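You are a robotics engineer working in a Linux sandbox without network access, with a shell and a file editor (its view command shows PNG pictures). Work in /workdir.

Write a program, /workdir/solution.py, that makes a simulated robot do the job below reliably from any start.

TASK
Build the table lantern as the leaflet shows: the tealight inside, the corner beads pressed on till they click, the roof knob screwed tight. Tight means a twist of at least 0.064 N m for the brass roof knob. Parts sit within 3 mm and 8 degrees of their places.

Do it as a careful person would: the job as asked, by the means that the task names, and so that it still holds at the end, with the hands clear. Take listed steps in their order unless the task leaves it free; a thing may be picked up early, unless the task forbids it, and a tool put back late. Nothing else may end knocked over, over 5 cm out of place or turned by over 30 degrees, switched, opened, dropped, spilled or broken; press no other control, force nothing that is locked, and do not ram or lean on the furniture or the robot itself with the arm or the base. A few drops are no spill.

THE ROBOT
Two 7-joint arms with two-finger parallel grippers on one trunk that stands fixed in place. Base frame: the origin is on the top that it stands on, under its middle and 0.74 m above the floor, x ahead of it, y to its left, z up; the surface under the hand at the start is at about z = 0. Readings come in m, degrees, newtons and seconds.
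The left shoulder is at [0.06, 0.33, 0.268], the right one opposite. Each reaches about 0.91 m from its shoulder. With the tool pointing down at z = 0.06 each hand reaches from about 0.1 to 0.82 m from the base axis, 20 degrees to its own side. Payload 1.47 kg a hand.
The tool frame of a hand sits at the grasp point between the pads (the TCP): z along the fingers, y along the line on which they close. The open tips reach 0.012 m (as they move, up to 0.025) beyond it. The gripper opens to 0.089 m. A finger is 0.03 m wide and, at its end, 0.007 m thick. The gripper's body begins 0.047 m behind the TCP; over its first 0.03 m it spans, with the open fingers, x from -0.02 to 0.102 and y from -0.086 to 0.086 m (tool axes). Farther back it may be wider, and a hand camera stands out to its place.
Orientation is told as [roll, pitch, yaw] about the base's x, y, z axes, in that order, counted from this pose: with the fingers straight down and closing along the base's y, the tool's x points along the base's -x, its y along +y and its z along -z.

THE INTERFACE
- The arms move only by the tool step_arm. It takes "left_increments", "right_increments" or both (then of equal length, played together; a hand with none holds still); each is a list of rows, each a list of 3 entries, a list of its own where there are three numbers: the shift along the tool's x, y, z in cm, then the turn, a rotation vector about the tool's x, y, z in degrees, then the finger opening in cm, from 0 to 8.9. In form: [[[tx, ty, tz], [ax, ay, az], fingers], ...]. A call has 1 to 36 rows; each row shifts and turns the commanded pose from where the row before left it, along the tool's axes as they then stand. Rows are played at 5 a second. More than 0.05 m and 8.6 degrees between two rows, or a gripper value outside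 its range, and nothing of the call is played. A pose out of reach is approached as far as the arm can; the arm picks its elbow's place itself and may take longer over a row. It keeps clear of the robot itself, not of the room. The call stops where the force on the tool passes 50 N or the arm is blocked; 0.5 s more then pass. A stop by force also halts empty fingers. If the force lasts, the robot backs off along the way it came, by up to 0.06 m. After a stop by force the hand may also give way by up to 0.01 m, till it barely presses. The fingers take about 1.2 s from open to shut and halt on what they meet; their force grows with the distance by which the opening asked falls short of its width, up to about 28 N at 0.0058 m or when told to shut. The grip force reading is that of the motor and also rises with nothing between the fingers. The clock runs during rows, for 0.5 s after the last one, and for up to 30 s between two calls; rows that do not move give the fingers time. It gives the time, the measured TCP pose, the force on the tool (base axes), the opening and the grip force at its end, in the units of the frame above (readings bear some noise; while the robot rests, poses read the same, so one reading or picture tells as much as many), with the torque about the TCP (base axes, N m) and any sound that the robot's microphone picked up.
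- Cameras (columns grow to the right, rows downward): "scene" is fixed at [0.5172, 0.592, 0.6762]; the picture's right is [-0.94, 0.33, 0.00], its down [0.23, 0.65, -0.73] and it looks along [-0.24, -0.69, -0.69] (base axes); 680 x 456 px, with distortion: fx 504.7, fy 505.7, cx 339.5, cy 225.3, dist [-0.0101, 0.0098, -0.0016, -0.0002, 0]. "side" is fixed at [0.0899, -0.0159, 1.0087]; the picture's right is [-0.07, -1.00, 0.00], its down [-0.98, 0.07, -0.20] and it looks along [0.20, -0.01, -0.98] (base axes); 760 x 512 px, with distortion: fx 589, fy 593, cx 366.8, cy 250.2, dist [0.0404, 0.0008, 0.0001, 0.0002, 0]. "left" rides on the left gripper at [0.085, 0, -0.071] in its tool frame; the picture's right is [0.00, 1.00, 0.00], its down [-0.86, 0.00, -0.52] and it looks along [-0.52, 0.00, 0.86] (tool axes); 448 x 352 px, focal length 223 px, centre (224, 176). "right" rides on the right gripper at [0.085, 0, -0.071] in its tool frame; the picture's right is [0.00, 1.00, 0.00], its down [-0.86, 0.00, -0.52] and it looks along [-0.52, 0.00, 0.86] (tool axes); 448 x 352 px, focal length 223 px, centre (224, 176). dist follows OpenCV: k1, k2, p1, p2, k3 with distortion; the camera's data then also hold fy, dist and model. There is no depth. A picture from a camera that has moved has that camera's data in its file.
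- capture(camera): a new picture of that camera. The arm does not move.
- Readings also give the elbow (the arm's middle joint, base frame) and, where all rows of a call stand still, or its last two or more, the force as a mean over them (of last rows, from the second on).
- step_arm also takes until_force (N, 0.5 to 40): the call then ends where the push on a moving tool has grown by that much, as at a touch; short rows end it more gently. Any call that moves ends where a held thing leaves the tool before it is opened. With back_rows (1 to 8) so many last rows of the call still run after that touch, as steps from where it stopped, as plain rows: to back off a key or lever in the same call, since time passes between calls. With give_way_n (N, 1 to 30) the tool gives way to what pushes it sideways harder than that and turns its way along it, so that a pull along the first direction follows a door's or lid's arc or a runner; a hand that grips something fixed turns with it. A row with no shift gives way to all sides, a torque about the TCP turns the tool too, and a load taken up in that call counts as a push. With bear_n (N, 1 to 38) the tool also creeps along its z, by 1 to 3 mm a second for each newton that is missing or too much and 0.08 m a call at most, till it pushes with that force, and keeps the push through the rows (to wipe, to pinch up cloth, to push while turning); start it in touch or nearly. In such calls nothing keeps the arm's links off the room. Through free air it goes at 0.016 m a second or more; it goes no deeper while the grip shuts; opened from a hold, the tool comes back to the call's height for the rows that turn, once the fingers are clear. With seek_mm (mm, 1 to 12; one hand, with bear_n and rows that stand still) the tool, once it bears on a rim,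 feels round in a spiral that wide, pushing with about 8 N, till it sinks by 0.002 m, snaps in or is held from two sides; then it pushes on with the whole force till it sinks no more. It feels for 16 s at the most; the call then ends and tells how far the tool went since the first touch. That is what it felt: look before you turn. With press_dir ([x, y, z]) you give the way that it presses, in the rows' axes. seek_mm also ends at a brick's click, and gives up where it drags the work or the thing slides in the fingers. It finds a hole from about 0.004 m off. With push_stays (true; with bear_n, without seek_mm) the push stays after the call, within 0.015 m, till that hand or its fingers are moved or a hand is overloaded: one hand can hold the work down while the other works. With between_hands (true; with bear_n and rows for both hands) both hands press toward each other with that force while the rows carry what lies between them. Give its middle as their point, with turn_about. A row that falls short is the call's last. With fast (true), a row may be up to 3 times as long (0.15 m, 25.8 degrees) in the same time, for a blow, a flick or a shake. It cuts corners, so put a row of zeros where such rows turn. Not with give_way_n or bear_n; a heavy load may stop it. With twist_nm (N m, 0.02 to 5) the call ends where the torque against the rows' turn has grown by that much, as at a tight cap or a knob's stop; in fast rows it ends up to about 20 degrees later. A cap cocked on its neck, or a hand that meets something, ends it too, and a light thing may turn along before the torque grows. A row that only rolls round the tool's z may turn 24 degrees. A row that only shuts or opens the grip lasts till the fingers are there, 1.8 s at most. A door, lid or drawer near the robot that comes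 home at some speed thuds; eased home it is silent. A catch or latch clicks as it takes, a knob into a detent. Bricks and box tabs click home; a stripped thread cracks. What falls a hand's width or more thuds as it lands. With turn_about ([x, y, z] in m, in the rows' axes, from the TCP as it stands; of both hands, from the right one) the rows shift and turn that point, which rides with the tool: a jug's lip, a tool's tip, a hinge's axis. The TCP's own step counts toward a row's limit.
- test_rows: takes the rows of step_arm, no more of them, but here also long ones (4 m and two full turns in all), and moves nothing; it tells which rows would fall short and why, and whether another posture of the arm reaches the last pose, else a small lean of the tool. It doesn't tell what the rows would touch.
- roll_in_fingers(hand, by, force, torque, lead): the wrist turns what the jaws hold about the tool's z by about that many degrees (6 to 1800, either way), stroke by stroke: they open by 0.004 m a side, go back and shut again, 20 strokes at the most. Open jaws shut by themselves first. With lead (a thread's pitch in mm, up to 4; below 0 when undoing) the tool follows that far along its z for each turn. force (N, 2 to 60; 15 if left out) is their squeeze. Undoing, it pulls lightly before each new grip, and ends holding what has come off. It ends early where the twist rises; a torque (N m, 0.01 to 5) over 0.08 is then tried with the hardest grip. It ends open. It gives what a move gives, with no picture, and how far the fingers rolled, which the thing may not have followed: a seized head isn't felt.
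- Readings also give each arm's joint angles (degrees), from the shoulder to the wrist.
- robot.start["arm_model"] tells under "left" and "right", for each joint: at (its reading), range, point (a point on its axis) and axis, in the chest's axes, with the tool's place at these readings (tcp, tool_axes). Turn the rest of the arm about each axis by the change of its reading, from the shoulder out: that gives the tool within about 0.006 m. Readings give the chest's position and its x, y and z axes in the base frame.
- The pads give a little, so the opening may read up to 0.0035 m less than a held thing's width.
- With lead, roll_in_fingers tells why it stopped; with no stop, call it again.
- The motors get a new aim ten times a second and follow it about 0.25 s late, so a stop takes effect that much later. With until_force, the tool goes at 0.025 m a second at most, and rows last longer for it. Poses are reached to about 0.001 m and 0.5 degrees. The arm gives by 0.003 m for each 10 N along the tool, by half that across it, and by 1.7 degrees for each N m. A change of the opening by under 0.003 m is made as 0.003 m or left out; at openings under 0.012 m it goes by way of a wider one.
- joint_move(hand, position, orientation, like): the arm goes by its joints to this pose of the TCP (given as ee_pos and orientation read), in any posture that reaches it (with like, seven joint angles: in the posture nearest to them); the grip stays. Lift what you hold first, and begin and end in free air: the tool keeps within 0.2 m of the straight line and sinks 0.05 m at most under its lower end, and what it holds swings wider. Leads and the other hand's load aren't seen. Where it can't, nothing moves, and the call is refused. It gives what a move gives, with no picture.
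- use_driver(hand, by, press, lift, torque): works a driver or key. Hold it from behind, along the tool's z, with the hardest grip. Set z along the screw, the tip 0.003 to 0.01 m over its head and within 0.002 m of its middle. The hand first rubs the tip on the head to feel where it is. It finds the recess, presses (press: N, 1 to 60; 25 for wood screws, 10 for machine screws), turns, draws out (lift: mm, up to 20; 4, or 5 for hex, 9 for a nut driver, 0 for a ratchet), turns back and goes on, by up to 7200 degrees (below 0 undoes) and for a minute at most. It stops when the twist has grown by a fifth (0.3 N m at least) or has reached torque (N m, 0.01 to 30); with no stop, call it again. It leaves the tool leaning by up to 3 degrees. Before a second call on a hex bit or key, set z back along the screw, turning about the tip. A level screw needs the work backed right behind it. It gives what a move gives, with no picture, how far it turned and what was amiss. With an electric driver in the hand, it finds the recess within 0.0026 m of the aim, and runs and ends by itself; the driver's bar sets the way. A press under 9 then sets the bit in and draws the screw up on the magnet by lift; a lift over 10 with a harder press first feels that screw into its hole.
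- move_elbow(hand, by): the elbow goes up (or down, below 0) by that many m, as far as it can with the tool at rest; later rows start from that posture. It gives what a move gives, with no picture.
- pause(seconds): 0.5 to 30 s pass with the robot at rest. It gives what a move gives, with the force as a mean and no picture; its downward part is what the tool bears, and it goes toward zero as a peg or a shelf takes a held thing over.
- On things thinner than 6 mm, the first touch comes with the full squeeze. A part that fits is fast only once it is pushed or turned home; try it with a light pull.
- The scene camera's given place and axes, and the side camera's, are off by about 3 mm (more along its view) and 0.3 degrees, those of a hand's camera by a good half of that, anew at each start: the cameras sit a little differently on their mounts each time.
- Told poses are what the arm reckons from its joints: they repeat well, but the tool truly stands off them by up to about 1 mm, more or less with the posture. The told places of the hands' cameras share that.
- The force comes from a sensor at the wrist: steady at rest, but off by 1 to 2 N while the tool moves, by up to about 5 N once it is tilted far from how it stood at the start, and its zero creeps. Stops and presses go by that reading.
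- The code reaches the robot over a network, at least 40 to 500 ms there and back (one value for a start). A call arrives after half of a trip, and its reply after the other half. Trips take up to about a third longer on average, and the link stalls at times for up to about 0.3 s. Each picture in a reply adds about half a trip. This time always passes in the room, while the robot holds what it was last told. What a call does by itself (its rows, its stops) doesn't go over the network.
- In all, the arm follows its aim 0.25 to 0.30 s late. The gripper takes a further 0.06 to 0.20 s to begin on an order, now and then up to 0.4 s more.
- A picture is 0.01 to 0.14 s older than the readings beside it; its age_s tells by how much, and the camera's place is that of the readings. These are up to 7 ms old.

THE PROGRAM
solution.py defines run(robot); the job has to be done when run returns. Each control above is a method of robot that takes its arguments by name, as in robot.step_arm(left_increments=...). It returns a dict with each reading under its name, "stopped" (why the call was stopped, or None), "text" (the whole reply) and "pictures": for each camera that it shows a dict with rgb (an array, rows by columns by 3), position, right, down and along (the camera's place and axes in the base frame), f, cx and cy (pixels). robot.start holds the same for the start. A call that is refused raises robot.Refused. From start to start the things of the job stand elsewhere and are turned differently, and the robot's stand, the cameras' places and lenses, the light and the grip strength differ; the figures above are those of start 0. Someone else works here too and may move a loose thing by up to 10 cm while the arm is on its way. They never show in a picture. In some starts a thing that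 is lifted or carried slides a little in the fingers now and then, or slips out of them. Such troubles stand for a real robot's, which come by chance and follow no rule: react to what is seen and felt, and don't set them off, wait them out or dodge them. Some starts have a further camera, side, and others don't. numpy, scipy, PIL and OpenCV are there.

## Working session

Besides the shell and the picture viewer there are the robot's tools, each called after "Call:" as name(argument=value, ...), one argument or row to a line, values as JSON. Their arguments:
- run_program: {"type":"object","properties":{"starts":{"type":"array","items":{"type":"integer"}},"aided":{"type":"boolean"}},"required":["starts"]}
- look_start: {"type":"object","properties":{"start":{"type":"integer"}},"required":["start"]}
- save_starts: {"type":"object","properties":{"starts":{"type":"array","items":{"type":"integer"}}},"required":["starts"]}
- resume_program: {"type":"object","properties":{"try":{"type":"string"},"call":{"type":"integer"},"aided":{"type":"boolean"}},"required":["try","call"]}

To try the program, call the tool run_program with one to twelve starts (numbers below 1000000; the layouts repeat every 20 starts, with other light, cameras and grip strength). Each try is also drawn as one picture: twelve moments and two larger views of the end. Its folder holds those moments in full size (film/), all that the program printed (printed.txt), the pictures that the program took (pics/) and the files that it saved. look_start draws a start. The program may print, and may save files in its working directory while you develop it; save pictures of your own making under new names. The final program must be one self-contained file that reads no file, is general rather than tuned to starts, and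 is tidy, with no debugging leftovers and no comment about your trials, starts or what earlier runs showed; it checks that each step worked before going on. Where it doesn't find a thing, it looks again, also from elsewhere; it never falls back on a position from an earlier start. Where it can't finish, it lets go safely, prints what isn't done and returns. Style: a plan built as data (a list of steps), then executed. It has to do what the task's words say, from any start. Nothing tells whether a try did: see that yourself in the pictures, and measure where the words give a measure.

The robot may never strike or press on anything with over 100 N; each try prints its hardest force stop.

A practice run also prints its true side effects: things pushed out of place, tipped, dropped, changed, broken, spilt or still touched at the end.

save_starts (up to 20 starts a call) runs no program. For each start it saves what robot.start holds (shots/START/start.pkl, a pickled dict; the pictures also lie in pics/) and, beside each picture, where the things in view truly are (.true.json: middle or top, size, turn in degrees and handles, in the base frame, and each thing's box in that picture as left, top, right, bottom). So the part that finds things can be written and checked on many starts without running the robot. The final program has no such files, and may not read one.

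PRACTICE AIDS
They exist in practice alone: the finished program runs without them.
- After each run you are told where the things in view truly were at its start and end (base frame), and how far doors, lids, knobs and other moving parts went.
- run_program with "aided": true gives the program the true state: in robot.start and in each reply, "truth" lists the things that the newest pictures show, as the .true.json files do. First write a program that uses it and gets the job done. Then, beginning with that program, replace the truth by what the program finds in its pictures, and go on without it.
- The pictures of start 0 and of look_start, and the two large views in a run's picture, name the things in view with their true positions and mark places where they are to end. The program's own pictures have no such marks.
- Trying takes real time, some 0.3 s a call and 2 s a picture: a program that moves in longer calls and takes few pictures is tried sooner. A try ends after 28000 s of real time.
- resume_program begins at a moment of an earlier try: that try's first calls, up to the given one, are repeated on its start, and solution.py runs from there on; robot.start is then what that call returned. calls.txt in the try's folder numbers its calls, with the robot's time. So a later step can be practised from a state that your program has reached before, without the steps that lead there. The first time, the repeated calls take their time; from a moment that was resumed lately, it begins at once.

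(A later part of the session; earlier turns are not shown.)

```bash
cd /workdir && cat src/a_base.py src/b_hand.py
```

```text
"""Builds the table lantern as its leaflet shows.

Lengths are in millimetres and angles in degrees, in the robot's base frame.
"""
import contextlib
import copy
import functools
import itertools
from collections.abc import Callable
from dataclasses import dataclass, replace

import cv2
import numpy as np

# ---------------------------------------------------------------- geometry

UP = np.array([0.0, 0.0, 1.0])
TOOL_DOWN = np.diag([-1.0, 1.0, -1.0])


class Trouble(Exception):
    """A step did not work out as planned."""


class Missing(Trouble):
    """A part is not where it was."""

    def __init__(self, part):
        super().__init__(f"the {part.kind.name} is not where it was")
        self.part = part


class Crowded(Trouble):
    """No hand can get at any of some parts."""

    def __init__(self, parts):
        super().__init__(f"the {parts[0].kind.name} is out of reach")
        self.parts = parts


class GiveUp(Trouble):
    """Trying again will not help."""


def vec(*values):
    return np.array(values, float)


def norm(v):
    return float(np.linalg.norm(v))


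def lattice(xs, ys, zs):
    return np.stack(np.meshgrid(xs, ys, zs), -1).reshape(-1, 3).astype(float)


def rot(turn):
    """The rotation matrix of a rotation vector."""
    return cv2.Rodrigues(np.radians(np.asarray(turn, float)))[0]


def turn_of(R):
    """The rotation vector of a rotation matrix that turns by less than half a turn."""
    sine = vec(R[2, 1] - R[1, 2], R[0, 2] - R[2, 0], R[1, 0] - R[0, 1]) / 2
    return sine / max(norm(sine), 1e-12) * np.degrees(np.arctan2(norm(sine), (np.trace(R) - 1) / 2))


def rz(angle):
    c, s = np.cos(np.radians(angle)), np.sin(np.radians(angle))
    return np.array([[c, -s, 0], [s, c, 0], [0, 0, 1]])


def heading(v):
    return float(np.degrees(np.arctan2(v[1], v[0])))


def wrap(angle, period=360):
    return (angle + period / 2) % period - period / 2


class Pose:
    """A place p and axes R; a @ b chains two poses."""

    def __init__(self, p=(0, 0, 0), R=None):
        self.p = np.array(p, float)
        self.R = np.eye(3) if R is None else R

    def __matmul__(self, other):
        return Pose(self.at(other.p), self.R @ other.R)

    def at(self, points):
        return np.asarray(points, float) @ self.R.T + self.p

    def inverse(self):
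        return Pose(-self.R.T @ self.p, self.R.T)

    def shifted(self, by):
        return Pose(self.p + by, self.R)

    def at_height(self, z):
        return Pose((self.p[0], self.p[1], z), self.R)

    def nudged(self, six):
        """Shifted along and turned about its own axes."""
        return self @ Pose(six[:3], rot(six[3:]))

    def near(self, other, shift, turn):
        cosine = (np.trace(self.R.T @ other.R) - 1) / 2
        return norm(self.p - other.p) <= shift and cosine >= np.cos(np.radians(turn))

    @property
    def yaw(self):
        return heading(self.R[:, 1]) - 90


def upright(x, y, z=0.0, yaw=0.0):
    return Pose((x, y, z), rz(yaw))


def tool_down(x, y, z, yaw):
    return Pose((x, y, z), rz(yaw) @ TOOL_DOWN)


# A solid is an array of boxes; each box is its middle, its three axes and its half sizes.

def box(xs, ys, zs):
    ends = np.array([xs, ys, zs], float)
    return np.vstack([ends.mean(1), np.eye(3), abs(ends[:, 1] - ends[:, 0]) / 2])[None]


def column(radius, zs):
    slab = box((-.97 * radius, .97 * radius), (-.45 * radius, .45 * radius), zs)
    return around(slab, 4, 45)


def placed(rows, pose):
    """Boxes or edges taken to a pose: the first row is a point, all but the last are directions."""
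    rows = rows.copy()
    rows[:, :-1] = rows[:, :-1] @ pose.R.T
    rows[:, 0] += pose.p
    return rows


def around(rows, count=4, step=90):
    return np.concatenate([placed(rows, upright(0, 0, 0, step * k)) for k in range(count)])


def corners(block):
    return block[0] + (lattice((-1, 1), (-1, 1), (-1, 1)) * block[4]) @ block[1:4]


def heights(solid):
    """How low and how high each box reaches."""
    reach = (abs(solid[:, 1:4, 2]) * solid[:, 4]).sum(1)
    return solid[:, 0, 2] - reach, solid[:, 0, 2] + reach


def gap(solid, other):
    """The gap between two solids, below zero where they overlap."""
    a, b = np.broadcast_arrays(solid[:, None], other[None])
    ways = np.cross(a[:, :, 1:4, None], b[:, :, None, 1:4]).reshape(*a.shape[:2], 9, 3)
    ways = np.concatenate([a[:, :, 1:4], b[:, :, 1:4], ways], 2)
    length = np.linalg.norm(ways, axis=3)
    apart = abs(ways @ (b - a)[:, :, 0, :, None])
    for c in (a, b):
        apart -= abs(ways @ c[:, :, 1:4].swapaxes(2, 3)) @ c[:, :, 4, :, None]
    return np.where(length > .01, apart[..., 0] / np.maximum(length, .01), -np.inf).max(2).min(initial=np.inf)


def grown(solid, by):
    solid = solid.copy()
    solid[:, 4] += by
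    return solid


def inside(points, solid):
    local = np.einsum("bij,pbj->pbi", solid[:, 1:4], points[:, None] - solid[:, 0])
    return (abs(local) < solid[:, 4]).all(2).any(1)


def hidden(points, eye, solid):
    """Which points the solid hides from the eye."""
    axes, half = solid[:, 1:4], solid[:, 4]
    start = np.einsum("bij,bj->bi", axes, eye - solid[:, 0])
    way = np.einsum("bij,pj->pbi", axes, points - eye) + 1e-9
    a, b = (-half - start) / way, (half - start) / way
    enter, leave = np.minimum(a, b).max(2), np.maximum(a, b).min(2)
    short_of_point = 1 - 3 / np.linalg.norm(points - eye, axis=1)[:, None]
    return ((enter < leave) & (leave > 0) & (enter < short_of_point)).any(1)


# ---------------------------------------------------------------- the hands

OPEN, PAD = 88.9, 18.0
ROW_SHIFT, ROW_TURN, MOST_ROWS = 48.0, 8.3, 36
SCATTER, TRUST = vec(.7, .7, .7, .4, .4, .4), vec(.25, .25, .25, .08, .08, .08)
SHOULDER_Z, TOOL_LENGTH, WRIST_OFFSET, SPAN = 268.0, 247.0, 76.0, (114.0, 641.0)


def tip_reach(opening):
    """How far the finger tips reach beyond the TCP; they swing forward as they close."""
    return np.sqrt(55.0 ** 2 - ((opening - 18) / 2) ** 2) - 30


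def fingers(opening):
    tip, half = tip_reach(opening), opening / 2
    return around(np.concatenate([box((-16, 16), (half, half + 7.5), (tip - 22, tip)),
                                  box((-16, 16), (half, half + 14), (tip - 42, tip - 22)),
                                  box((-18, 18), (max(half - 8, .7 * half), half + 28), (tip - 58, tip - 42)),
                                  box((-18, 18), (.6 * half, .25 * opening + 65), (-85, tip - 58))]), 2, 180)


def gripper(opening):
    """The gripper with its camera as a solid in the tool's frame."""
    return np.concatenate([fingers(opening),
                           box((-24, 24), (-52, 52), (-85, -47)),
                           box((-36, 36), (-55, 55), (-130, -85)),
                           box((-45, 45), (-55, 55), (-250, -130)),
                           box((-62, -35), (-18, 18), (-122, -80)),
                           box((68, 103), (-20, 20), (-110, -58))])


class Hand:
    """One arm with its gripper and camera. Its aim is the pose that was last commanded."""

    def __init__(self, robot, side):
        self.robot, self.side = robot, side
        self.sign = 1 if side == "left" else -1
        self.shoulder = vec(60, 330 * self.sign, SHOULDER_Z)
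        self.mount, self.calibrated, self.heard = np.zeros(6), False, ""
        self.barred = []    # poses that have turned out to be beyond it
        self.read(robot.start)
        self.aim, self.grip = self.pose, min(self.width, OPEN)

    def read(self, reply):
        roll, pitch, yaw = reply[self.side + "_orientation"]
        self.pose = Pose(1000 * np.array(reply[self.side + "_ee_pos"]),
                         rz(yaw) @ rot((0, pitch, 0)) @ rot((roll, 0, 0)) @ TOOL_DOWN)
        self.width = 1000 * reply[self.side + "_width"]
        self.twist = reply[self.side + "_ft_torque"][2]
        self.joints = reply[self.side + "_joint angles"]
        self.elbow = 1000 * np.array(reply[self.side + "_elbow"])
        self.heard += str(reply.get("heard", ""))
        self.reply = reply

    def wrist(self, pose):
        """The angle of the last joint at a pose, with the elbow straight up."""
        return wrap(self.sign * (pose.yaw - heading(pose.p - self.shoulder)) - 180)

    def margin(self, pose):
        """How far a pose lies within the arm's reach."""
        axis = pose.R[:, 2]
        out = pose.p - TOOL_LENGTH * axis - self.shoulder
        across = out - axis * (out @ axis)
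        span = norm(out - WRIST_OFFSET * across / norm(across))
        beside_shoulder = norm((pose.p - 200 * axis - self.shoulder)[:2])
        return min(span - SPAN[0], SPAN[1] - span, beside_shoulder - 172)

    def polar(self, pose, wrist):
        """A pose as numbers that blend into a path round the shoulder, short of the wrist's stop."""
        out = pose.p - self.shoulder
        yaw = heading(out) + self.sign * (wrist + 180)
        return np.r_[norm(out[:2]), heading(out), out[2], yaw, turn_of(rz(-yaw) @ pose.R @ TOOL_DOWN)]

    def from_polar(self, radius, bearing, height, yaw, *tilt):
        return Pose(self.shoulder + rz(bearing) @ (radius, 0, height), rz(yaw) @ rot(tilt) @ TOOL_DOWN)

    def path(self, way, shift=ROW_SHIFT):
        """The poses, one to a row, that lead from the aim through those of a way."""
        wrist = self.joints[6] + wrap(self.wrist(self.aim) - self.joints[6])
        a, poses = self.polar(self.aim, wrist), []
        for pose in way:
            turn = wrap(self.wrist(pose) - wrist)
            wrist = wrist + turn if abs(turn) < 20 else self.wrist(pose)
            b = self.polar(pose, wrist)
            length = norm((b - a)[:3] * (1, np.radians(max(a[0], b[0])), 1))
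            count = int(np.ceil(max(1, length / shift, norm((b - a)[3:]) / ROW_TURN)))
            poses += [self.from_polar(*c) for c in np.linspace(a, b, count + 1)[1:]]
            a = b
        return poses

    def rows(self, poses):
        steps = [a.inverse() @ b for a, b in zip([self.aim] + poses, poses)]
        return [[(step.p / 10).tolist(), np.round(turn_of(step.R), 6).tolist(), self.grip / 10] for step in steps]

    def reaches(self, way):
        poses = self.path(way)
        rows = self.rows(poses[::-1 - len(poses) // MOST_ROWS][::-1])
        return "every row is in reach" in self.robot.test_rows(**{self.side + "_increments": rows})["text"]

    def move(self, *way, grip=None, shift=ROW_SHIFT, rest=0, **options):
        """Goes through the poses; gives why the arm stopped early, or None."""
        self.grip = self.grip if grip is None else float(np.clip(grip, 0, OPEN))
        poses = self.path(way or [self.aim], shift)
        poses += poses[-1:] * rest
        rows, stopped = self.rows(poses), None
        while rows and not stopped:
            self.read(self.robot.step_arm(**{self.side + "_increments": rows[:MOST_ROWS]}, **options))
            rows, stopped = rows[MOST_ROWS:], self.reply["stopped"]
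        aim = poses[-1]
        if stopped:
            aim = min(self.path(way or [self.aim], .3), key=lambda pose: norm(pose.p - self.pose.p))
        if aim.near(self.pose, 10, 10):
            miss = aim.inverse() @ self.pose
            miss = np.r_[miss.p, turn_of(miss.R)]
            self.aim = aim.nudged(miss - np.clip(miss, -SCATTER, SCATTER) * (1 - TRUST * bool(way)))
        else:
            self.aim = self.pose
        return stopped

    def do(self, control, **arguments):
        """Uses one of the robot's own controls on this hand; gives why it stopped."""
        self.read(getattr(self.robot, control)(hand=self.side, **arguments))
        self.aim = self.pose
        return self.reply["stopped"]

    def look(self):
        return View(self, self.robot.capture(camera=self.side)["pictures"][self.side])
```

```bash
cd /workdir && cat src/c_view.py src/d_parts.py
```

```text
# ---------------------------------------------------------------- measuring by edges

# An edge sample is a point, its direction with the thing's inside to the left, and a tint:
# the mix of red, green and blue in which the inside is the brighter. A mix that sums to 0 is a hue, in light or shade.
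ANY, REDDER, YELLOWER, WHITER = (0, 0, 0), (1, 0, 0), (0, 0, -1), (.5, 0, .5)
BRASSY, COPPERY, LESS_GREEN = (1, 0, -1), (1, -1, 0), (2, -3, 1)


def line(a, b, tint, step=3.0):
    a, b = vec(*a), vec(*b)
    count = max(2, int(norm(b - a) / step))
    points = a + (np.arange(count)[:, None] + .5) / count * (b - a)
    return np.stack(np.broadcast_arrays(points, (b - a) / norm(b - a), vec(*tint)), 1)


def ring(middle, radius, tint, count=24, axes=np.eye(3)):
    angles = np.arange(count) * 2 * np.pi / count
    out = np.stack([np.cos(angles), np.sin(angles), 0 * angles], 1)
    return np.stack(np.broadcast_arrays(vec(*middle) + radius * out @ axes.T,
                                        np.cross(UP, out) @ axes.T, vec(*tint)), 1)


def square(half, z, tint, trim=1.0, step=3.0):
    return around(line((half, trim - half, z), (half, half - trim, z), tint, step))


def hole(edges):
    return edges * vec(1, -1, 1)[:, None]


def flanks(eye, x, y, radius, zs, tint, step=4.0):
    """The two sides of an upright cylinder as the eye sees it."""
    across = rz(heading(eye - (x, y, 0)))[:, 1] * radius
    low, high = vec(x, y, zs[0]), vec(x, y, zs[1])
    return np.concatenate([line(low + across, high + across, tint, step),
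                           line(high - across, low - across, tint, step)])


def drum(eye, radius, height, tint):
    """The outline of an upright cylinder as the eye sees it."""
    top, foot = ring((0, 0, height), radius, tint, 40), ring((0, 0, 0), radius, tint, 40)
    return np.where(foot[:, :1] @ eye[:, None] > radius ** 2, foot, top)


def outline(eye, block, tint, step=3.0):
    """The edges of a box that stand out against what lies behind it."""
    middle, half, edges = block[0, 0], block[0, 4], []
    for k in range(3):
        along, first, second = np.roll(np.eye(3), -k, 0)
        for a, b in ((first, second), (second, -first), (-first, -second), (-second, first)):
            corner = middle + (a + b) * half
            facing = [(eye - corner) @ side > 0 for side in (a, b)]
            if facing[0] != facing[1]:
                reach = along * (half - 1) * (1 if facing[0] else -1)
                edges.append(line(corner - reach, corner + reach, tint, step))
    return np.concatenate(edges)


def ball(eye, middle, radius, tint):
    """The outline of a ball as the eye sees it."""
    toward = (eye - middle) / norm(eye - middle)
    across = rz(heading(toward))[:, 1]
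    return ring(middle, radius * (1 + .5 * (radius / norm(eye - middle)) ** 2), tint, 28,
                np.stack([across, np.cross(toward, across), toward], 1))


# Hue, saturation and brightness, once the table's felt has set the white balance.
COLOURS = {"felt": ((72, 160), (.1, .34), (50, 225)),
           "wood": ((28, 70), (.07, .78), (135, 999)),
           "white": ((-60, 300), (0, .22), (160, 999)),
           "copper": ((14, 33), (.5, 1), (70, 999)),
           "brass": ((30, 58), (.45, 1), (50, 999)),
           "red": ((-20, 14), (.55, 1), (50, 999)),
           "yellow": ((37, 62), (.44, 1), (90, 999)),
           "green": ((72, 150), (.35, 1), (45, 200)),
           "blue": ((200, 250), (.25, 1), (45, 999)),
           "any": ((-60, 300), (0, 1), (0, 9999))}
FELT = vec(128, 150, 123)
TABLE = lattice(np.arange(-40, 720, 4), np.arange(-680, 440, 4), 0)


def bits_of(colours):
    return sum(1 << list(COLOURS).index(name) for name in colours.split())


class View:
    """A picture of a hand's camera."""

    def __init__(self, hand, picture):
        self.hand = hand
        self.image = picture["rgb"].astype(np.float32)
        u, _, v = np.linalg.svd(np.array([picture["right"], picture["down"], picture["along"]]).T)
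        self.told = Pose(1000 * np.array(picture["position"]), u @ v)
        self.focal, self.middle = picture["f"], vec(picture["cx"] - .5, picture["cy"] - .5)
        self.tool = hand.pose
        self.fingers = placed(fingers(hand.width), hand.pose)

    def colours(self):
        """For each pixel one bit per colour; no bit on the border and on the gripper."""
        image = cv2.GaussianBlur(self.image, (3, 3), .6) + 1
        shown = np.zeros(image.shape[:2], np.uint8)
        shown[1:-18, 1:-1] = 1
        for block in self.fingers:
            cv2.fillConvexPoly(shown, cv2.convexHull(np.int32(self.pixels(corners(block)) + .5)), 0)
        spots = self.spots(TABLE)
        table = np.vstack([image[spots][shown[spots] > 0], FELT])
        greenness = table[:, 1] / table[:, 0]
        felt = np.median(table[greenness >= np.percentile(greenness, 60)], 0)
        hsv = cv2.cvtColor(np.float32(image * FELT / felt), cv2.COLOR_RGB2HSV)
        hsv[..., 0] = (hsv[..., 0] + 60) % 360 - 60
        bits = sum(((hsv >= np.transpose(limits)[0]) & (hsv <= np.transpose(limits)[1])).all(2) << bit
                   for bit, limits in enumerate(COLOURS.values()))
        return np.where(bits & 1, bits_of("felt any"), bits) * shown

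    @property
    def camera(self):
        return self.told.nudged(self.hand.mount)

    def pixels(self, points, camera=None):
        seen = (camera or self.camera).inverse().at(points)
        return self.middle + self.focal * seen[..., :2] / np.maximum(seen[..., 2:], 1)

    def spots(self, points):
        """The rows and columns of the pixels nearest to the points."""
        pixels = np.clip(self.pixels(points) + .5, 0, vec(*self.image.shape[1::-1]) - 1).astype(int)
        return pixels[..., 1], pixels[..., 0]

    def samples(self, points):
        """The picture's red, green and blue at rows of points."""
        return cv2.remap(self.image, self.pixels(points).astype(np.float32), None, cv2.INTER_LINEAR)

    def shows(self, points, colours):
        """Which points the picture shows in one of the colours, and which it shows at all."""
        bits = self.colours[self.spots(points)]
        return bits & bits_of(colours) > 0, bits > 0

    def sees(self, points, blinds=None):
        """Which points are in the picture and not behind the fingers or the blinds."""
        pixels = self.pixels(points)
        inside = ((pixels > 3) & (pixels < vec(*self.image.shape[1::-1]) - (4, 18))).all(1)
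        solid = self.fingers if blinds is None else np.concatenate([self.fingers, blinds])
        return inside & ~hidden(points, self.camera.p, solid)

    def match(self, edges, reach):
        """For each sample the nearest strong edge: its pixel, its normal and its strength."""
        pixels = self.pixels(edges[:, 0])
        along = self.pixels(edges[:, 0] + .1 * edges[:, 1]) - pixels
        along /= np.linalg.norm(along, axis=1)[:, None] + 1e-12
        out = along[:, ::-1] * (-1, 1)
        steps = np.arange(-reach - 1, reach + 1.01, .25)
        grid = (pixels[:, None, None] + steps[:, None, None] * out[:, None, None]
                + vec(-.8, 0, .8)[:, None] * along[:, None, None]).reshape(len(edges), -1, 2)
        profile = cv2.remap(self.image, grid.astype(np.float32), None, cv2.INTER_CUBIC,
                            borderMode=cv2.BORDER_REPLICATE).reshape(len(edges), -1, 3, 3).mean(2)
        hue, tint, steps = profile / (profile.sum(2, keepdims=True) + 30), edges[:, 2], steps[3:-3]
        fall = profile[:, :-6] - profile[:, 6:]
        right_hue = np.einsum("psc,pc->ps", hue[:, :-6] - hue[:, 6:], tint) + ~tint.any(1)[:, None]
        right_hue = np.clip(15 * cv2.dilate(right_hue, np.ones((1, 7))) - .2, 0, 1)
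        strength = np.where(tint.sum(1)[:, None], np.einsum("psc,pc->ps", fall, tint),
                            .7 * np.linalg.norm(fall, axis=2) * right_hue)
        before, here, after = strength[:, :-2], strength[:, 1:-1], strength[:, 2:]
        peaks = np.where((here >= before) & (here > after), here, 0)
        best = np.arange(len(edges)), np.argmax(peaks * np.exp(-.5 * (steps[1:-1] / reach) ** 2), 1)
        bend = np.minimum(before[best] - 2 * here[best] + after[best], -1e-6)
        offset = steps[1:-1][best[1]] + np.clip((before[best] - after[best]) / bend / 8, -.25, .25)
        return pixels + offset[:, None] * out, out, peaks[best]

    def agreement(self, edges):
        """How clearly the picture has edges right at the samples, from 0 to 1."""
        edges = edges[self.sees(edges[:, 0])]
        return np.sqrt(np.minimum(self.match(edges, 2)[2] / 40, 1)).mean() if len(edges) else 0


def fit(edges_for, pose, views, spread, reaches=(4, 3, 2, 1.5), blinds=None, mount_spread=0):
    """Lays a thing's edges on the pictures.

    Gives its pose and the share of its visible edges that are where they belong. With a
    mount_spread it also learns how the camera sits on the hand.
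    """
    spread = np.r_[spread, mount_spread * vec(1, 1, 1, .1, .1, .1), .3]
    free = np.flatnonzero(spread)
    hand, x, share = views[0].hand, np.zeros(13), 0.0
    mount = hand.mount
    for reach in reaches:
        now, matches, visible = pose.nudged(x[:6]), [], 0
        for view in views:
            edges = edges_for(now.inverse().at(view.camera.p))
            edges = edges[view.sees(now.at(edges[:, 0]), blinds)]
            visible += len(edges)
            if len(edges):
                pixels, out, strength = view.match(placed(edges, now), reach)
                found = strength > 8
                matches.append((view, edges[found], pixels[found], out[found]))
        if sum(len(match[1]) for match in matches) < 8:
            share = 0.0
            break

        def misses(x):
            at = pose.nudged(x[:6])
            return np.concatenate([
                ((view.pixels(at.at(edges[:, 0]), view.told.nudged(mount + x[6:12])) - pixels) * out).sum(1)
                + x[12] for view, edges, pixels, out in matches])

        for _ in range(3):
            miss = misses(x)
            slope = np.stack([(misses(x + 1e-3 * np.eye(13)[k]) - miss) / 1e-3 for k in free], 1)
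            weight = 2 / (1 + (4 * miss / reach) ** 2) ** 1.5
            prior = 1 / spread[free] ** 2
            x[free] -= np.linalg.solve(slope.T @ (slope * weight[:, None]) + np.diag(prior),
                                       slope.T @ (weight * miss) + prior * x[free])
        hand.mount = mount + x[6:12]
        share = (abs(misses(x)) < .7).sum() / visible
    hand.mount = hand.mount if share > .6 else mount
    return pose.nudged(x[:6]), share


# ---------------------------------------------------------------- the parts

# A part's frame lies in the middle of its underside, with z up.
ROD, ROD_TOP, BASE_TOP, POST_TOP, BEAD_HEIGHT = 50.0, 132.0, 18.0, 114.0, 15.0
CORNERS = [(ROD, ROD), (-ROD, ROD), (-ROD, -ROD), (ROD, -ROD)]


@dataclass(frozen=True)
class Grip:
    """Where the finger tips go, the width that they meet there, how far the part can slide before it falls,
    and the turns about z that will do."""
    tips: tuple
    width: float
    opening: float
    play: float
    turns: tuple = (0,)


@dataclass(eq=False)
class Kind:
    """A sort of part. A sign is points, colours and whether the points show them; the first sign lies on the part."""
    name: str
    solid: np.ndarray
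    edges: Callable
    signs: list
    grip: Grip = None
    symmetry: float = 0    # the least turn that leaves it the same; 0 for a round part
    rest: float = 0        # how high it stands when it is laid out
    turns: range = range(1)    # the turns at which it is looked for
    stances: tuple = ((0, 0, 0),)   # turns that only a close look tells apart
    lean: float = .3       # how far it may lean where it stands
    swing: float = 2       # how much of a swing between the pads a picture can tell
    sunk: float = -1       # how deep it stands in its rack
    vivid: bool = False    # its tint stands out against anything, not just against the felt
    radius: float = 0      # of a ball, which stands on a flat that has the hole in it

    def edges_in_rack(self, eye):
        edges = self.edges(eye)
        return edges[edges[:, 0, 2] > self.sunk]

    def edges_anywhere(self, eye):
        return self.edges(eye) * vec(1, 1, self.vivid)[:, None]


def slab(half, zs):
    return box((-half, half), (-half, half), zs)


def on_ring(radius, z, count=16):
    return ring((0, 0, z), radius, ANY, count)[:, 0]


def on_disc(radius, z):
    return np.vstack([on_ring(radius, z, 8), on_ring(radius / 2, z, 4)])


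def on_square(half, z, step=20):
    return square(half, z, ANY, 0, step)[:, 0]


def base_edges(eye):
    recess = placed(hole(square(10.8, BASE_TOP, REDDER, 2.5)), upright(ROD, ROD))
    rods = [flanks(eye, x, y, 2, (30, ROD_TOP - 6), YELLOWER) for x, y in CORNERS]
    return np.concatenate([square(69, BASE_TOP, REDDER, 7), around(recess),
                           hole(ring((0, 0, BASE_TOP), 23.4, REDDER, 36))] + rods)


def post_edges(eye):
    top = np.concatenate([line((10, a, 100), (10, b, 100), ANY, 1.2) for a, b in ((-9, -3), (3, 9))])
    sides = outline(eye, POST.solid, ANY, 6)
    return np.concatenate([around(top), hole(ring((0, 0, 100), 2.4, REDDER, 16)), sides[sides[:, 0, 2] < 99.9]])


def frame_edges(eye):
    return np.concatenate([square(64, 9, REDDER, 6), hole(square(40, 9, REDDER, 4)),
                           around(hole(ring((ROD, ROD, 9), 2.5, REDDER, 12)))])


def roof_edges(eye):
    """An eave shows as an edge only where the slope above it faces the eye."""
    eaves = around(np.concatenate([line((46.8, -34, 9.3), (46.8, 34, 9.3), COPPERY),
                                   line((45.8, 35.8, 9.3), (35.8, 45.8, 9.3), COPPERY, 2)]))
    slope = .65 * np.cross(eaves[:, 1], UP) + .76 * UP
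    return np.concatenate([eaves[((eye - eaves[:, 0]) * slope).sum(1) > 3], ring((0, 0, 51.5), 11.85, ANY)])


def panel(colour, tint):
    def border(x, z):
        return np.vstack([lattice((-x, x), 0, np.linspace(20, 85, 6)), lattice(np.linspace(-30, 30, 6), 0, z)])

    def edges(eye):
        """Seen edge on, only its corners tell where it is, so they count eight times."""
        side = np.copysign(43.5, eye[0])
        every = np.concatenate([outline(eye, pane, tint, 10), line((side, -.5, 95), (side, .5, 95), ANY)])
        return np.repeat(every, np.where(every[:, 1, 1], 8, 1), 0)

    pane = box((-43.5, 43.5), (-1.5, 1.5), (0, 95))
    return Kind(colour + " panel", pane, edges, [(border(38, 85), colour, True), (border(52, 105), colour, False)],
                Grip((0, 0, 71), 3, 30, 20), symmetry=180, rest=4, turns=range(0, 180, 6),
                stances=((0, 0, 0), (4, 0, 0), (-4, 0, 0)), lean=2, sunk=12, vivid=True)


BASE = Kind("base", np.concatenate([slab(69, (0, BASE_TOP)), around(box((48, 52), (48, 52), (0, ROD_TOP)))]),
            base_edges,
            [(lattice((-62, -20, 20, 62), (-62, -20, 20, 62), BASE_TOP), "wood white", True),
             (on_square(77, 14), "felt", True)], symmetry=90, turns=range(0, 90, 5))
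DISH = Kind("dish", column(22.5, (0, 14)), lambda eye: drum(eye, 22.5, 14, BRASSY),
            [(on_disc(17, 10), "brass wood white", True), (on_ring(20, 12), "brass", True),
             (on_ring(29, 7), "felt", True)], Grip((0, 0, 6.5), 45, 62, 7), swing=.3)
TEALIGHT = Kind("tealight", column(19, (0, 17)), lambda eye: drum(eye, 19, 17, WHITER),
                [(on_disc(15, 17), "white", True), (on_ring(26, 10), "felt", True)], Grip((0, 0, 11.5), 38, 56, 5), swing=.3)
POST = Kind("post", slab(10, (0, 100)), post_edges,
            [(lattice((-5, 5), (-5, 5), (25, 50, 75, 96)), "wood brass", True),
             (on_square(16, 100, 8), "wood brass", False)],
            Grip((0, 0, 73), 20, 36, 22, (0, 90, 180, 270)), symmetry=360, rest=12,
            stances=tuple(lattice(0, 0, (0, 22.5, 45, 67.5))))
RED, YELLOW = panel("red", (1, -1, 0)), panel("yellow", (0, 1, -1))
GREEN, BLUE = panel("green", (-.5, 1, -.5)), panel("blue", (-.5, -.5, 1))
FRAME = Kind("frame", around(box((40, 64), (-40, 64), (0, 9))), frame_edges,
             [(np.vstack([on_square(46, 9, 30), on_square(58, 9)]), "wood white", True),
              (lattice((-25, 0, 25), (-25, 0, 25), 9), "wood white", False), (on_square(72, 9), "wood white", False)],
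             Grip((52, 0, 1.5), 24, 44, 7, (90, 270)), symmetry=90, rest=14, turns=range(0, 90, 5))
BEAD = Kind("bead", column(8, (0, 15)), lambda eye: ball(eye, vec(0, 0, 7), 8.5, LESS_GREEN),
            [(on_disc(5, 7), "white wood", True), (on_ring(13, 7), "felt", True)], Grip((0, 0, 1.5), 16, 32, 6),
            swing=0, radius=8.5)
ROOF = Kind("roof", np.concatenate([around(box((-47, 47), (-35, 35), (0, 10)), 2), slab(34, (10, 20)),
                                    slab(23, (20, 30)), column(12, (30, 50)), slab(2, (50, 58))]), roof_edges,
            [(np.vstack([on_square(39, 12), on_square(25, 25, 25)]), "copper", True), (on_square(55, 7), "felt", True)],
            Grip((0, 0, 37), 24, 44, 12, (0, 30, 60)), symmetry=90, turns=range(0, 90, 6))
KNOB = Kind("knob", column(9.5, (0, 17.5)), lambda eye: ball(eye, vec(0, 0, 8), 9.6, BRASSY),
            [(on_disc(6, 8), "brass", True), (on_ring(15, 8), "felt", True)], Grip((0, 0, 2), 19.5, 36, 6),
            swing=0, radius=9.6)

# The posts come in a row on a dark board.
PEGS = lattice((-81, -27, 27, 81), 0, POST.rest)
BOARD = box((-104, 104), (-28.5, 28.5), (0, POST.rest))
RACK = Kind("post rack", BOARD,
            lambda eye: np.concatenate([outline(eye, BOARD, ANY, 6)]
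                                       + [placed(square(10, 100, REDDER), Pose(peg)) for peg in PEGS]),
            [(np.vstack([PEGS + z * UP for z in (20, 45, 70, 95)]), "wood brass", True),
             (lattice(np.linspace(-98, 98, 9), (-21, 21), POST.rest), "felt wood white", False),
             (np.vstack([lattice(np.linspace(-98, 98, 9), (-35, 35), 6), lattice((-111, 111), (-18, 0, 18), 6)]), "felt", True)],
            symmetry=180, turns=range(0, 180, 4))

# The leaflet leans away from its lower edge.
LEAN = Pose(R=rot((0, -60, 0)))
LEAFLET = Kind("leaflet", placed(box((0, 297), (-210, 210), (-6, 0)), LEAN),
               lambda eye: placed(outline(LEAN.inverse().at(eye), box((0, 297), (-210, 210), (-1, 0)), WHITER, 10), LEAN),
               [(LEAN.at(np.vstack([lattice(8, np.linspace(-200, 200, 21), 0), lattice((40, 80), (-200, 200), 0)])),
                 "white wood", True), (lattice(-6, np.linspace(-200, 200, 21), 0), "white wood", False),
                (LEAN.at(lattice((10, 30, 50), (-220, 220), 0)), "felt", True)], symmetry=360, turns=range(-12, 13, 2))


@dataclass(eq=False)
class Part:
    kind: Kind
    pose: Pose
    tumbled: bool = False    # it may be the wrong way up

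    @property
    def solid(self):
        return placed(self.kind.solid, self.pose)

    def edges(self, eye):
        return placed(self.kind.edges(self.pose.inverse().at(eye)), self.pose)


def solid_of(parts):
    return np.concatenate([np.zeros((0, 5, 3))] + [part.solid for part in parts])


def edges_of(parts, among):
    """The edges of some parts of an assembly, without those that later parts cover."""
    def edges(eye):
        each = [part.edges(eye) for part in parts]
        covers = [grown(solid_of(among[among.index(part) + 1:]), 1.5) for part in parts]
        return np.concatenate([own[~inside(own[:, 0], cover)] for own, cover in zip(each, covers)])
    return edges
```

```bash
cd /workdir && cat src/e_find.py src/f_bench.py
```

```text
# ---------------------------------------------------------------- finding by colour

CELL, RIM = 3.0, 80
GRID = lattice(np.arange(-60 - RIM * CELL, 720 + RIM * CELL, CELL),
               np.arange(-700 - RIM * CELL, 460 + RIM * CELL, CELL), 0)
GRID = GRID.reshape(-1, len(set(GRID[:, 0])), 3)
PLACES = GRID[RIM:-RIM, RIM:-RIM]


def shares(layers, points):
    """For each place on the table, the share of the points that fall on set cells of their layers."""
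    rows, columns = PLACES.shape[:2]
    total = np.zeros((rows, columns), np.uint8)
    for (x, y), layer in zip(np.rint(points[:, :2] / CELL).astype(int) + RIM, layers):
        total += layer[y:y + rows, x:x + columns]
    return total.astype(np.float32) / len(points)


def likeness(kind, views):
    """For each place the turn at which the pictures show the kind's signs best, and how well.

    Felt that any picture shows through the part speaks against it.
    """
    @functools.cache
    def seen(view, z):
        return view.colours[view.spots(GRID + (z + kind.rest) * UP)]

    @functools.cache
    def layer(view, z, colours, wanted):
        return np.uint8((seen(view, z) > 0) & ((seen(view, z) & bits_of(colours) > 0) == wanted))

    def share(view, yaw, points, colours, wanted=True):
        return shares([layer(view, round(z), colours, wanted) for z in points[:, 2]], points @ rz(yaw).T)

    body, results = kind.signs[0][0], []
    for yaw in kind.turns:
        scores = [np.prod([share(view, yaw, *sign) / np.maximum(share(view, yaw, sign[0], "any"), .8)
                           for sign in kind.signs], 0) for view in views]
        sightings = sum(share(view, yaw, body, "any") for view in views)
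        see_through = np.max([share(view, yaw, body, "felt") for view in views], 0)
        results.append((np.max(scores, 0) + sum(scores) / np.maximum(sightings, 1)) / 2 * (1 - see_through))
    return np.take(kind.turns, np.argmax(results, 0)), np.max(results, 0)


def candidates(kind, views, most):
    """The poses at which the pictures show the kind's colours best, each with its likeness."""
    yaws, scores = (a.ravel() for a in likeness(kind, views))
    places = PLACES.reshape(-1, 3) + kind.rest * UP
    for _ in range(most):
        best = scores.argmax()
        if scores[best] < .2:
            return
        distance = np.linalg.norm(places - places[best], axis=1)
        weight = np.maximum(scores - .85 * scores[best], 0) * (distance < 10)
        yield upright(*(weight @ places / weight.sum()), yaws[best]), scores[best]
        scores[distance < 22] = 0


def groove_turn(view, post):
    """The quarter turn that makes a post's -x and -y the sides that show a notch in its top."""
    side = np.vstack([lattice((-8.6, -7), (-.9, .9), 100), lattice(-7.5, (-5.5, 5.5), 100)])
    colours = view.samples(post.at([side @ rz(turn).T for turn in (0, 90, 180, 270)]))
    plain = colours[:, 4:].mean(1, keepdims=True)
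    notch = np.sort(np.linalg.norm(colours[:, :4] - plain, axis=2))[:, 2:].mean(1) / np.linalg.norm(plain, axis=(1, 2))
    return 90 * np.argmax(notch + np.roll(notch, -1))


HOLE_AXES = np.array([rz(bearing) @ rot((0, tilt, 0)) for tilt in range(0, 121, 8) for bearing in range(0, 360, 8)])


def hole_signs(view, part):
    """For each way that a ball's hole can face, how dark a spot the picture has there and how well it sees it."""
    flat = part.kind.radius - 1.5
    middle = part.pose.p + flat * UP
    light = view.samples(middle + np.vstack([on_ring(.8, flat, 4), on_ring(4, flat, 8)]) @ HOLE_AXES.swapaxes(1, 2))
    light = light.sum(2) + 30
    facing = HOLE_AXES[:, :, 2] @ (view.camera.p - middle) / norm(view.camera.p - middle)
    return 1 - light[:, :4].mean(1) / np.sort(light[:, 4:])[:, 1], np.clip(3 * facing - .9, 0, 1)


# ---------------------------------------------------------------- what is where

TRAVEL, LOOKOUT = 260.0, 380.0
ARM_FOOT = np.concatenate([column(64, (0, 12)), column(56, (0, 330))])
FIXTURES = np.concatenate([box((-300, 900), (-900, 900), (-20, 0)), column(50, (0, 70)),
                           box((-110, 60), (-28, 28), (70, 105)), box((-120, 25), (-22, 22), (105, 500)),
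                           placed(ARM_FOOT, upright(60, 330)), placed(ARM_FOOT, upright(60, -330))])
SHOULDERS = np.concatenate([placed(column(100, (0, 400)), upright(60, y)) for y in (330, -330)])


def standing(kind, pose):
    return upright(*pose.p[:2], kind.rest, pose.yaw if kind.symmetry else 0)


class Bench:
    """The parts on the table, and the lantern with what is built into it, in its own frame."""

    def __init__(self):
        self.views, self.loose, self.lantern = [], [], None
        self.built = [Part(BASE, Pose())]

    def solid(self, without=None):
        lantern = [placed(solid_of(self.built), self.lantern)] if self.lantern else []
        return np.concatenate([FIXTURES, solid_of([part for part in self.loose if part is not without])] + lantern)

    def lantern_edges(self, eye):
        edges = edges_of([part for part in self.built if part.kind in (BASE, POST, FRAME)], self.built)(eye)
        return edges[~hidden(edges[:, 0], eye, grown(solid_of(self.built), -.6))]

    def find(self, kind, views, count=1, enough=.3):
        """The likeliest parts of a kind in the pictures, apart from the things that are known."""
        known, found = grown(self.solid()[1:], 3), []
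        for pose, likeness in candidates(kind, views, count + 10):
            if not inside(pose.at([(0, 0, 5)]), known).any() and len(found) < count + 3:
                pose, share = max((fit(kind.edges_in_rack, pose.nudged((0, 0, 0, *turn)), [view],
                                       (4, 4, 0, kind.lean, 0, 5)) for view in views for turn in kind.stances),
                                  key=lambda result: result[1])
                found.append((likeness * share, Part(kind, standing(kind, pose))))
        found.sort(key=lambda result: -result[0])
        return [part for score, part in found[:count] if score > enough]

    def cluttered(self, points):
        """Which points no survey picture shows against bare felt."""
        return ~np.any([view.shows(points, "felt")[0] for view in self.views], 0)

    def free_spots(self):
        """Places on the bare felt, the roomiest first."""
        spots = lattice(np.arange(160, 480, 20), np.arange(-520, 280, 20), 0)
        known, room = self.solid()[1:], np.zeros(len(spots))
        for radius in range(10, 100, 10):
            points = (spots[:, None] + on_ring(radius, 3)).reshape(-1, 3)
            free = ~(self.cluttered(points) | inside(points, grown(known, 5))).reshape(len(spots), -1).any(1)
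            room[free & (room == radius - 10)] = radius
        return [(spots[k], room[k]) for k in np.argsort(-room, kind="stable")]


# ---------------------------------------------------------------- choosing grips

TILTS = (0, -10, -20, -30, 15, 30, 40)
RAILS = 1.3    # the gap between finger tips that roll a ball, in its radii


def twins(kind, pose):
    """The poses in which a part looks the same as in this one."""
    return [pose @ upright(0, 0, 0, turn) for turn in range(0, 360, kind.symmetry or 30)]


def holds(kind, tilts):
    """The poses of the tool, in a part's frame, in which it can hold the part."""
    grip = kind.grip
    for tilt in tilts:
        aside = -8 * np.sign(tilt)
        rise = (16 - abs(aside)) * np.sin(np.radians(abs(tilt)))
        lean = Pose(R=rot((0, tilt, 0))) @ Pose((-aside, 0, -tip_reach(grip.width)))
        for twin in twins(kind, Pose()):
            for turn in grip.turns:
                yield twin @ tool_down(*grip.tips, turn).shifted(rise * UP) @ lean


def tilt_of(pose):
    return np.degrees(np.arccos(min(1, -pose.R[2, 2])))


def room_for(tool, solid, obstacles):
    """The gap between a solid that rides on the tool and the obstacles that rise beside it."""
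    solid = placed(solid, tool)
    near = np.linalg.norm((obstacles[:, 0] - tool.p)[:, :2], axis=1) < 230 + np.linalg.norm(obstacles[:, 4], axis=1)
    return gap(solid, obstacles[near & (heights(obstacles)[1] > heights(solid)[0].min() + 3)])


def effort(hand, tool, opening, obstacles):
    """How awkward it is to come down from the height of travel to a pose; infinite if it can't be done."""
    margin = min(hand.margin(tool), hand.margin(tool.at_height(TRAVEL)))
    wrist = hand.wrist(tool)
    if margin < 0 or abs(wrist) > 152 or any(tool.near(pose, 25, 8) for pose in hand.barred):
        return np.inf
    room = room_for(tool, gripper(opening), np.concatenate([obstacles, SHOULDERS]))
    if room < 2.5:
        return np.inf
    from_other_arm = norm((tool.p - hand.shoulder * (1, -1, 1))[:2])
    return (.015 * max(0, 50 - margin) ** 2 + .4 * max(0, 14 - room) ** 2 + max(0, 250 - from_other_arm)
            + .2 * max(0, abs(wrist) - 120) + .02 * abs(wrist - hand.joints[6]))


def best_seating(hand, kind, hold, seat, obstacles):
    """The least effort with which a hand can bring a part to its seat, and the tool's pose there."""
    return min(((effort(hand, twin @ hold, kind.grip.opening, obstacles), twin @ hold) for twin in twins(kind, seat)),
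               key=lambda option: option[0])


def pick_options(bench, hands, part, tilts):
    """Effort, hand and hold for each way to pick a part up, the easiest first."""
    obstacles, opening, options = bench.solid(without=part), part.kind.grip.opening, []
    hull = np.concatenate([corners(block) for block in grown(gripper(opening), 4)])
    for rank, hand in enumerate(hands):
        for hold in holds(part.kind, tilts):
            tool = part.pose @ hold
            cost = effort(hand, tool, opening, obstacles)
            if cost < np.inf:
                points = tool.at(hull)
                clutter = bench.cluttered(points[points[:, 2] < 200]).sum()
                options.append((cost + .5 * clutter + 1.5 * tilt_of(tool) + 12 * rank, hand, hold))
    return sorted(options, key=lambda option: option[0])


def best_carry(bench, hands, part, seat, tilts):
    """Effort, hand and hold with which a part best goes straight to its seat, or None."""
    obstacles, least, best = bench.solid(without=part), np.inf, None
    for cost, hand, hold in pick_options(bench, hands, part, tilts)[:40]:
        if cost < least:
            cost += best_seating(hand, part.kind, hold, seat, obstacles)[0]
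            if cost < least:
                least, best = cost, (cost, hand, hold)
    return best


def best_stroke(bench, hand, part, hole_way):
    """Where the finger tips start and end that roll a ball till its hole is underneath; None if there is no room."""
    radius, obstacles, strokes = part.kind.radius, bench.solid(without=part), []
    above_middle = radius * np.sqrt(1 - RAILS ** 2 / 4)
    for bearing in range(0, 360, 15):
        ahead, across = rz(bearing).T[:2]
        angle = np.arctan2(hole_way @ ahead, -hole_way[2]) % (2 * np.pi)
        track = part.pose.p + np.linspace(radius + 6, (angle + 2) * radius, 6)[:, None] * ahead + 3 * UP
        if angle < 3.4 and abs(hole_way @ across) < .16 and not inside(track, grown(obstacles[1:], radius)).any():
            start = part.pose.p - angle * above_middle / 2 * ahead + (radius + above_middle + tip_reach(RAILS * radius)) * UP
            end = start + angle * (radius + above_middle) * ahead
            for yaw in (bearing, bearing + 180):
                tools = [tool_down(*place, yaw) for place in (start, end)]
                cost = sum(effort(hand, tool, RAILS * radius, obstacles) for tool in tools)
                strokes.append((cost + 150 * abs(hole_way @ across) + 4 * bench.cluttered(track).sum(), tools))
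    cost, tools = min(strokes + [(np.inf, None)], key=lambda stroke: stroke[0])
    return tools if cost < np.inf else None


def clearing_shift(bench, hands, parts):
    """The least shift of the lantern over bare felt that lets a hand get at one of the parts, or None."""
    trial = copy.copy(bench)
    others, stand = grown(np.concatenate([FIXTURES[1:], solid_of(bench.loose)]), 3), bench.solid()[1:]
    for distance in (25, 45, 70, 100):
        options = []
        for bearing in range(0, 360, 30):
            shift = rz(bearing) @ (distance, 0, 0)
            swept = np.vstack([bench.lantern.at(on_square(72, 3, 8)) + share * shift for share in (.3, .6, 1)])
            fresh = swept[~inside(swept, grown(stand, 25))]
            trial.lantern = bench.lantern.shifted(shift)
            if not inside(swept, others).any() and bench.cluttered(fresh).sum() < 3:
                options += [(cost, shift) for part in parts for cost, *_ in pick_options(trial, hands, part, TILTS)[:1]]
        cost, shift = min(options + [(np.inf, None)], key=lambda option: option[0])
        if cost < 25 + distance:
            return shift
    return shift
```

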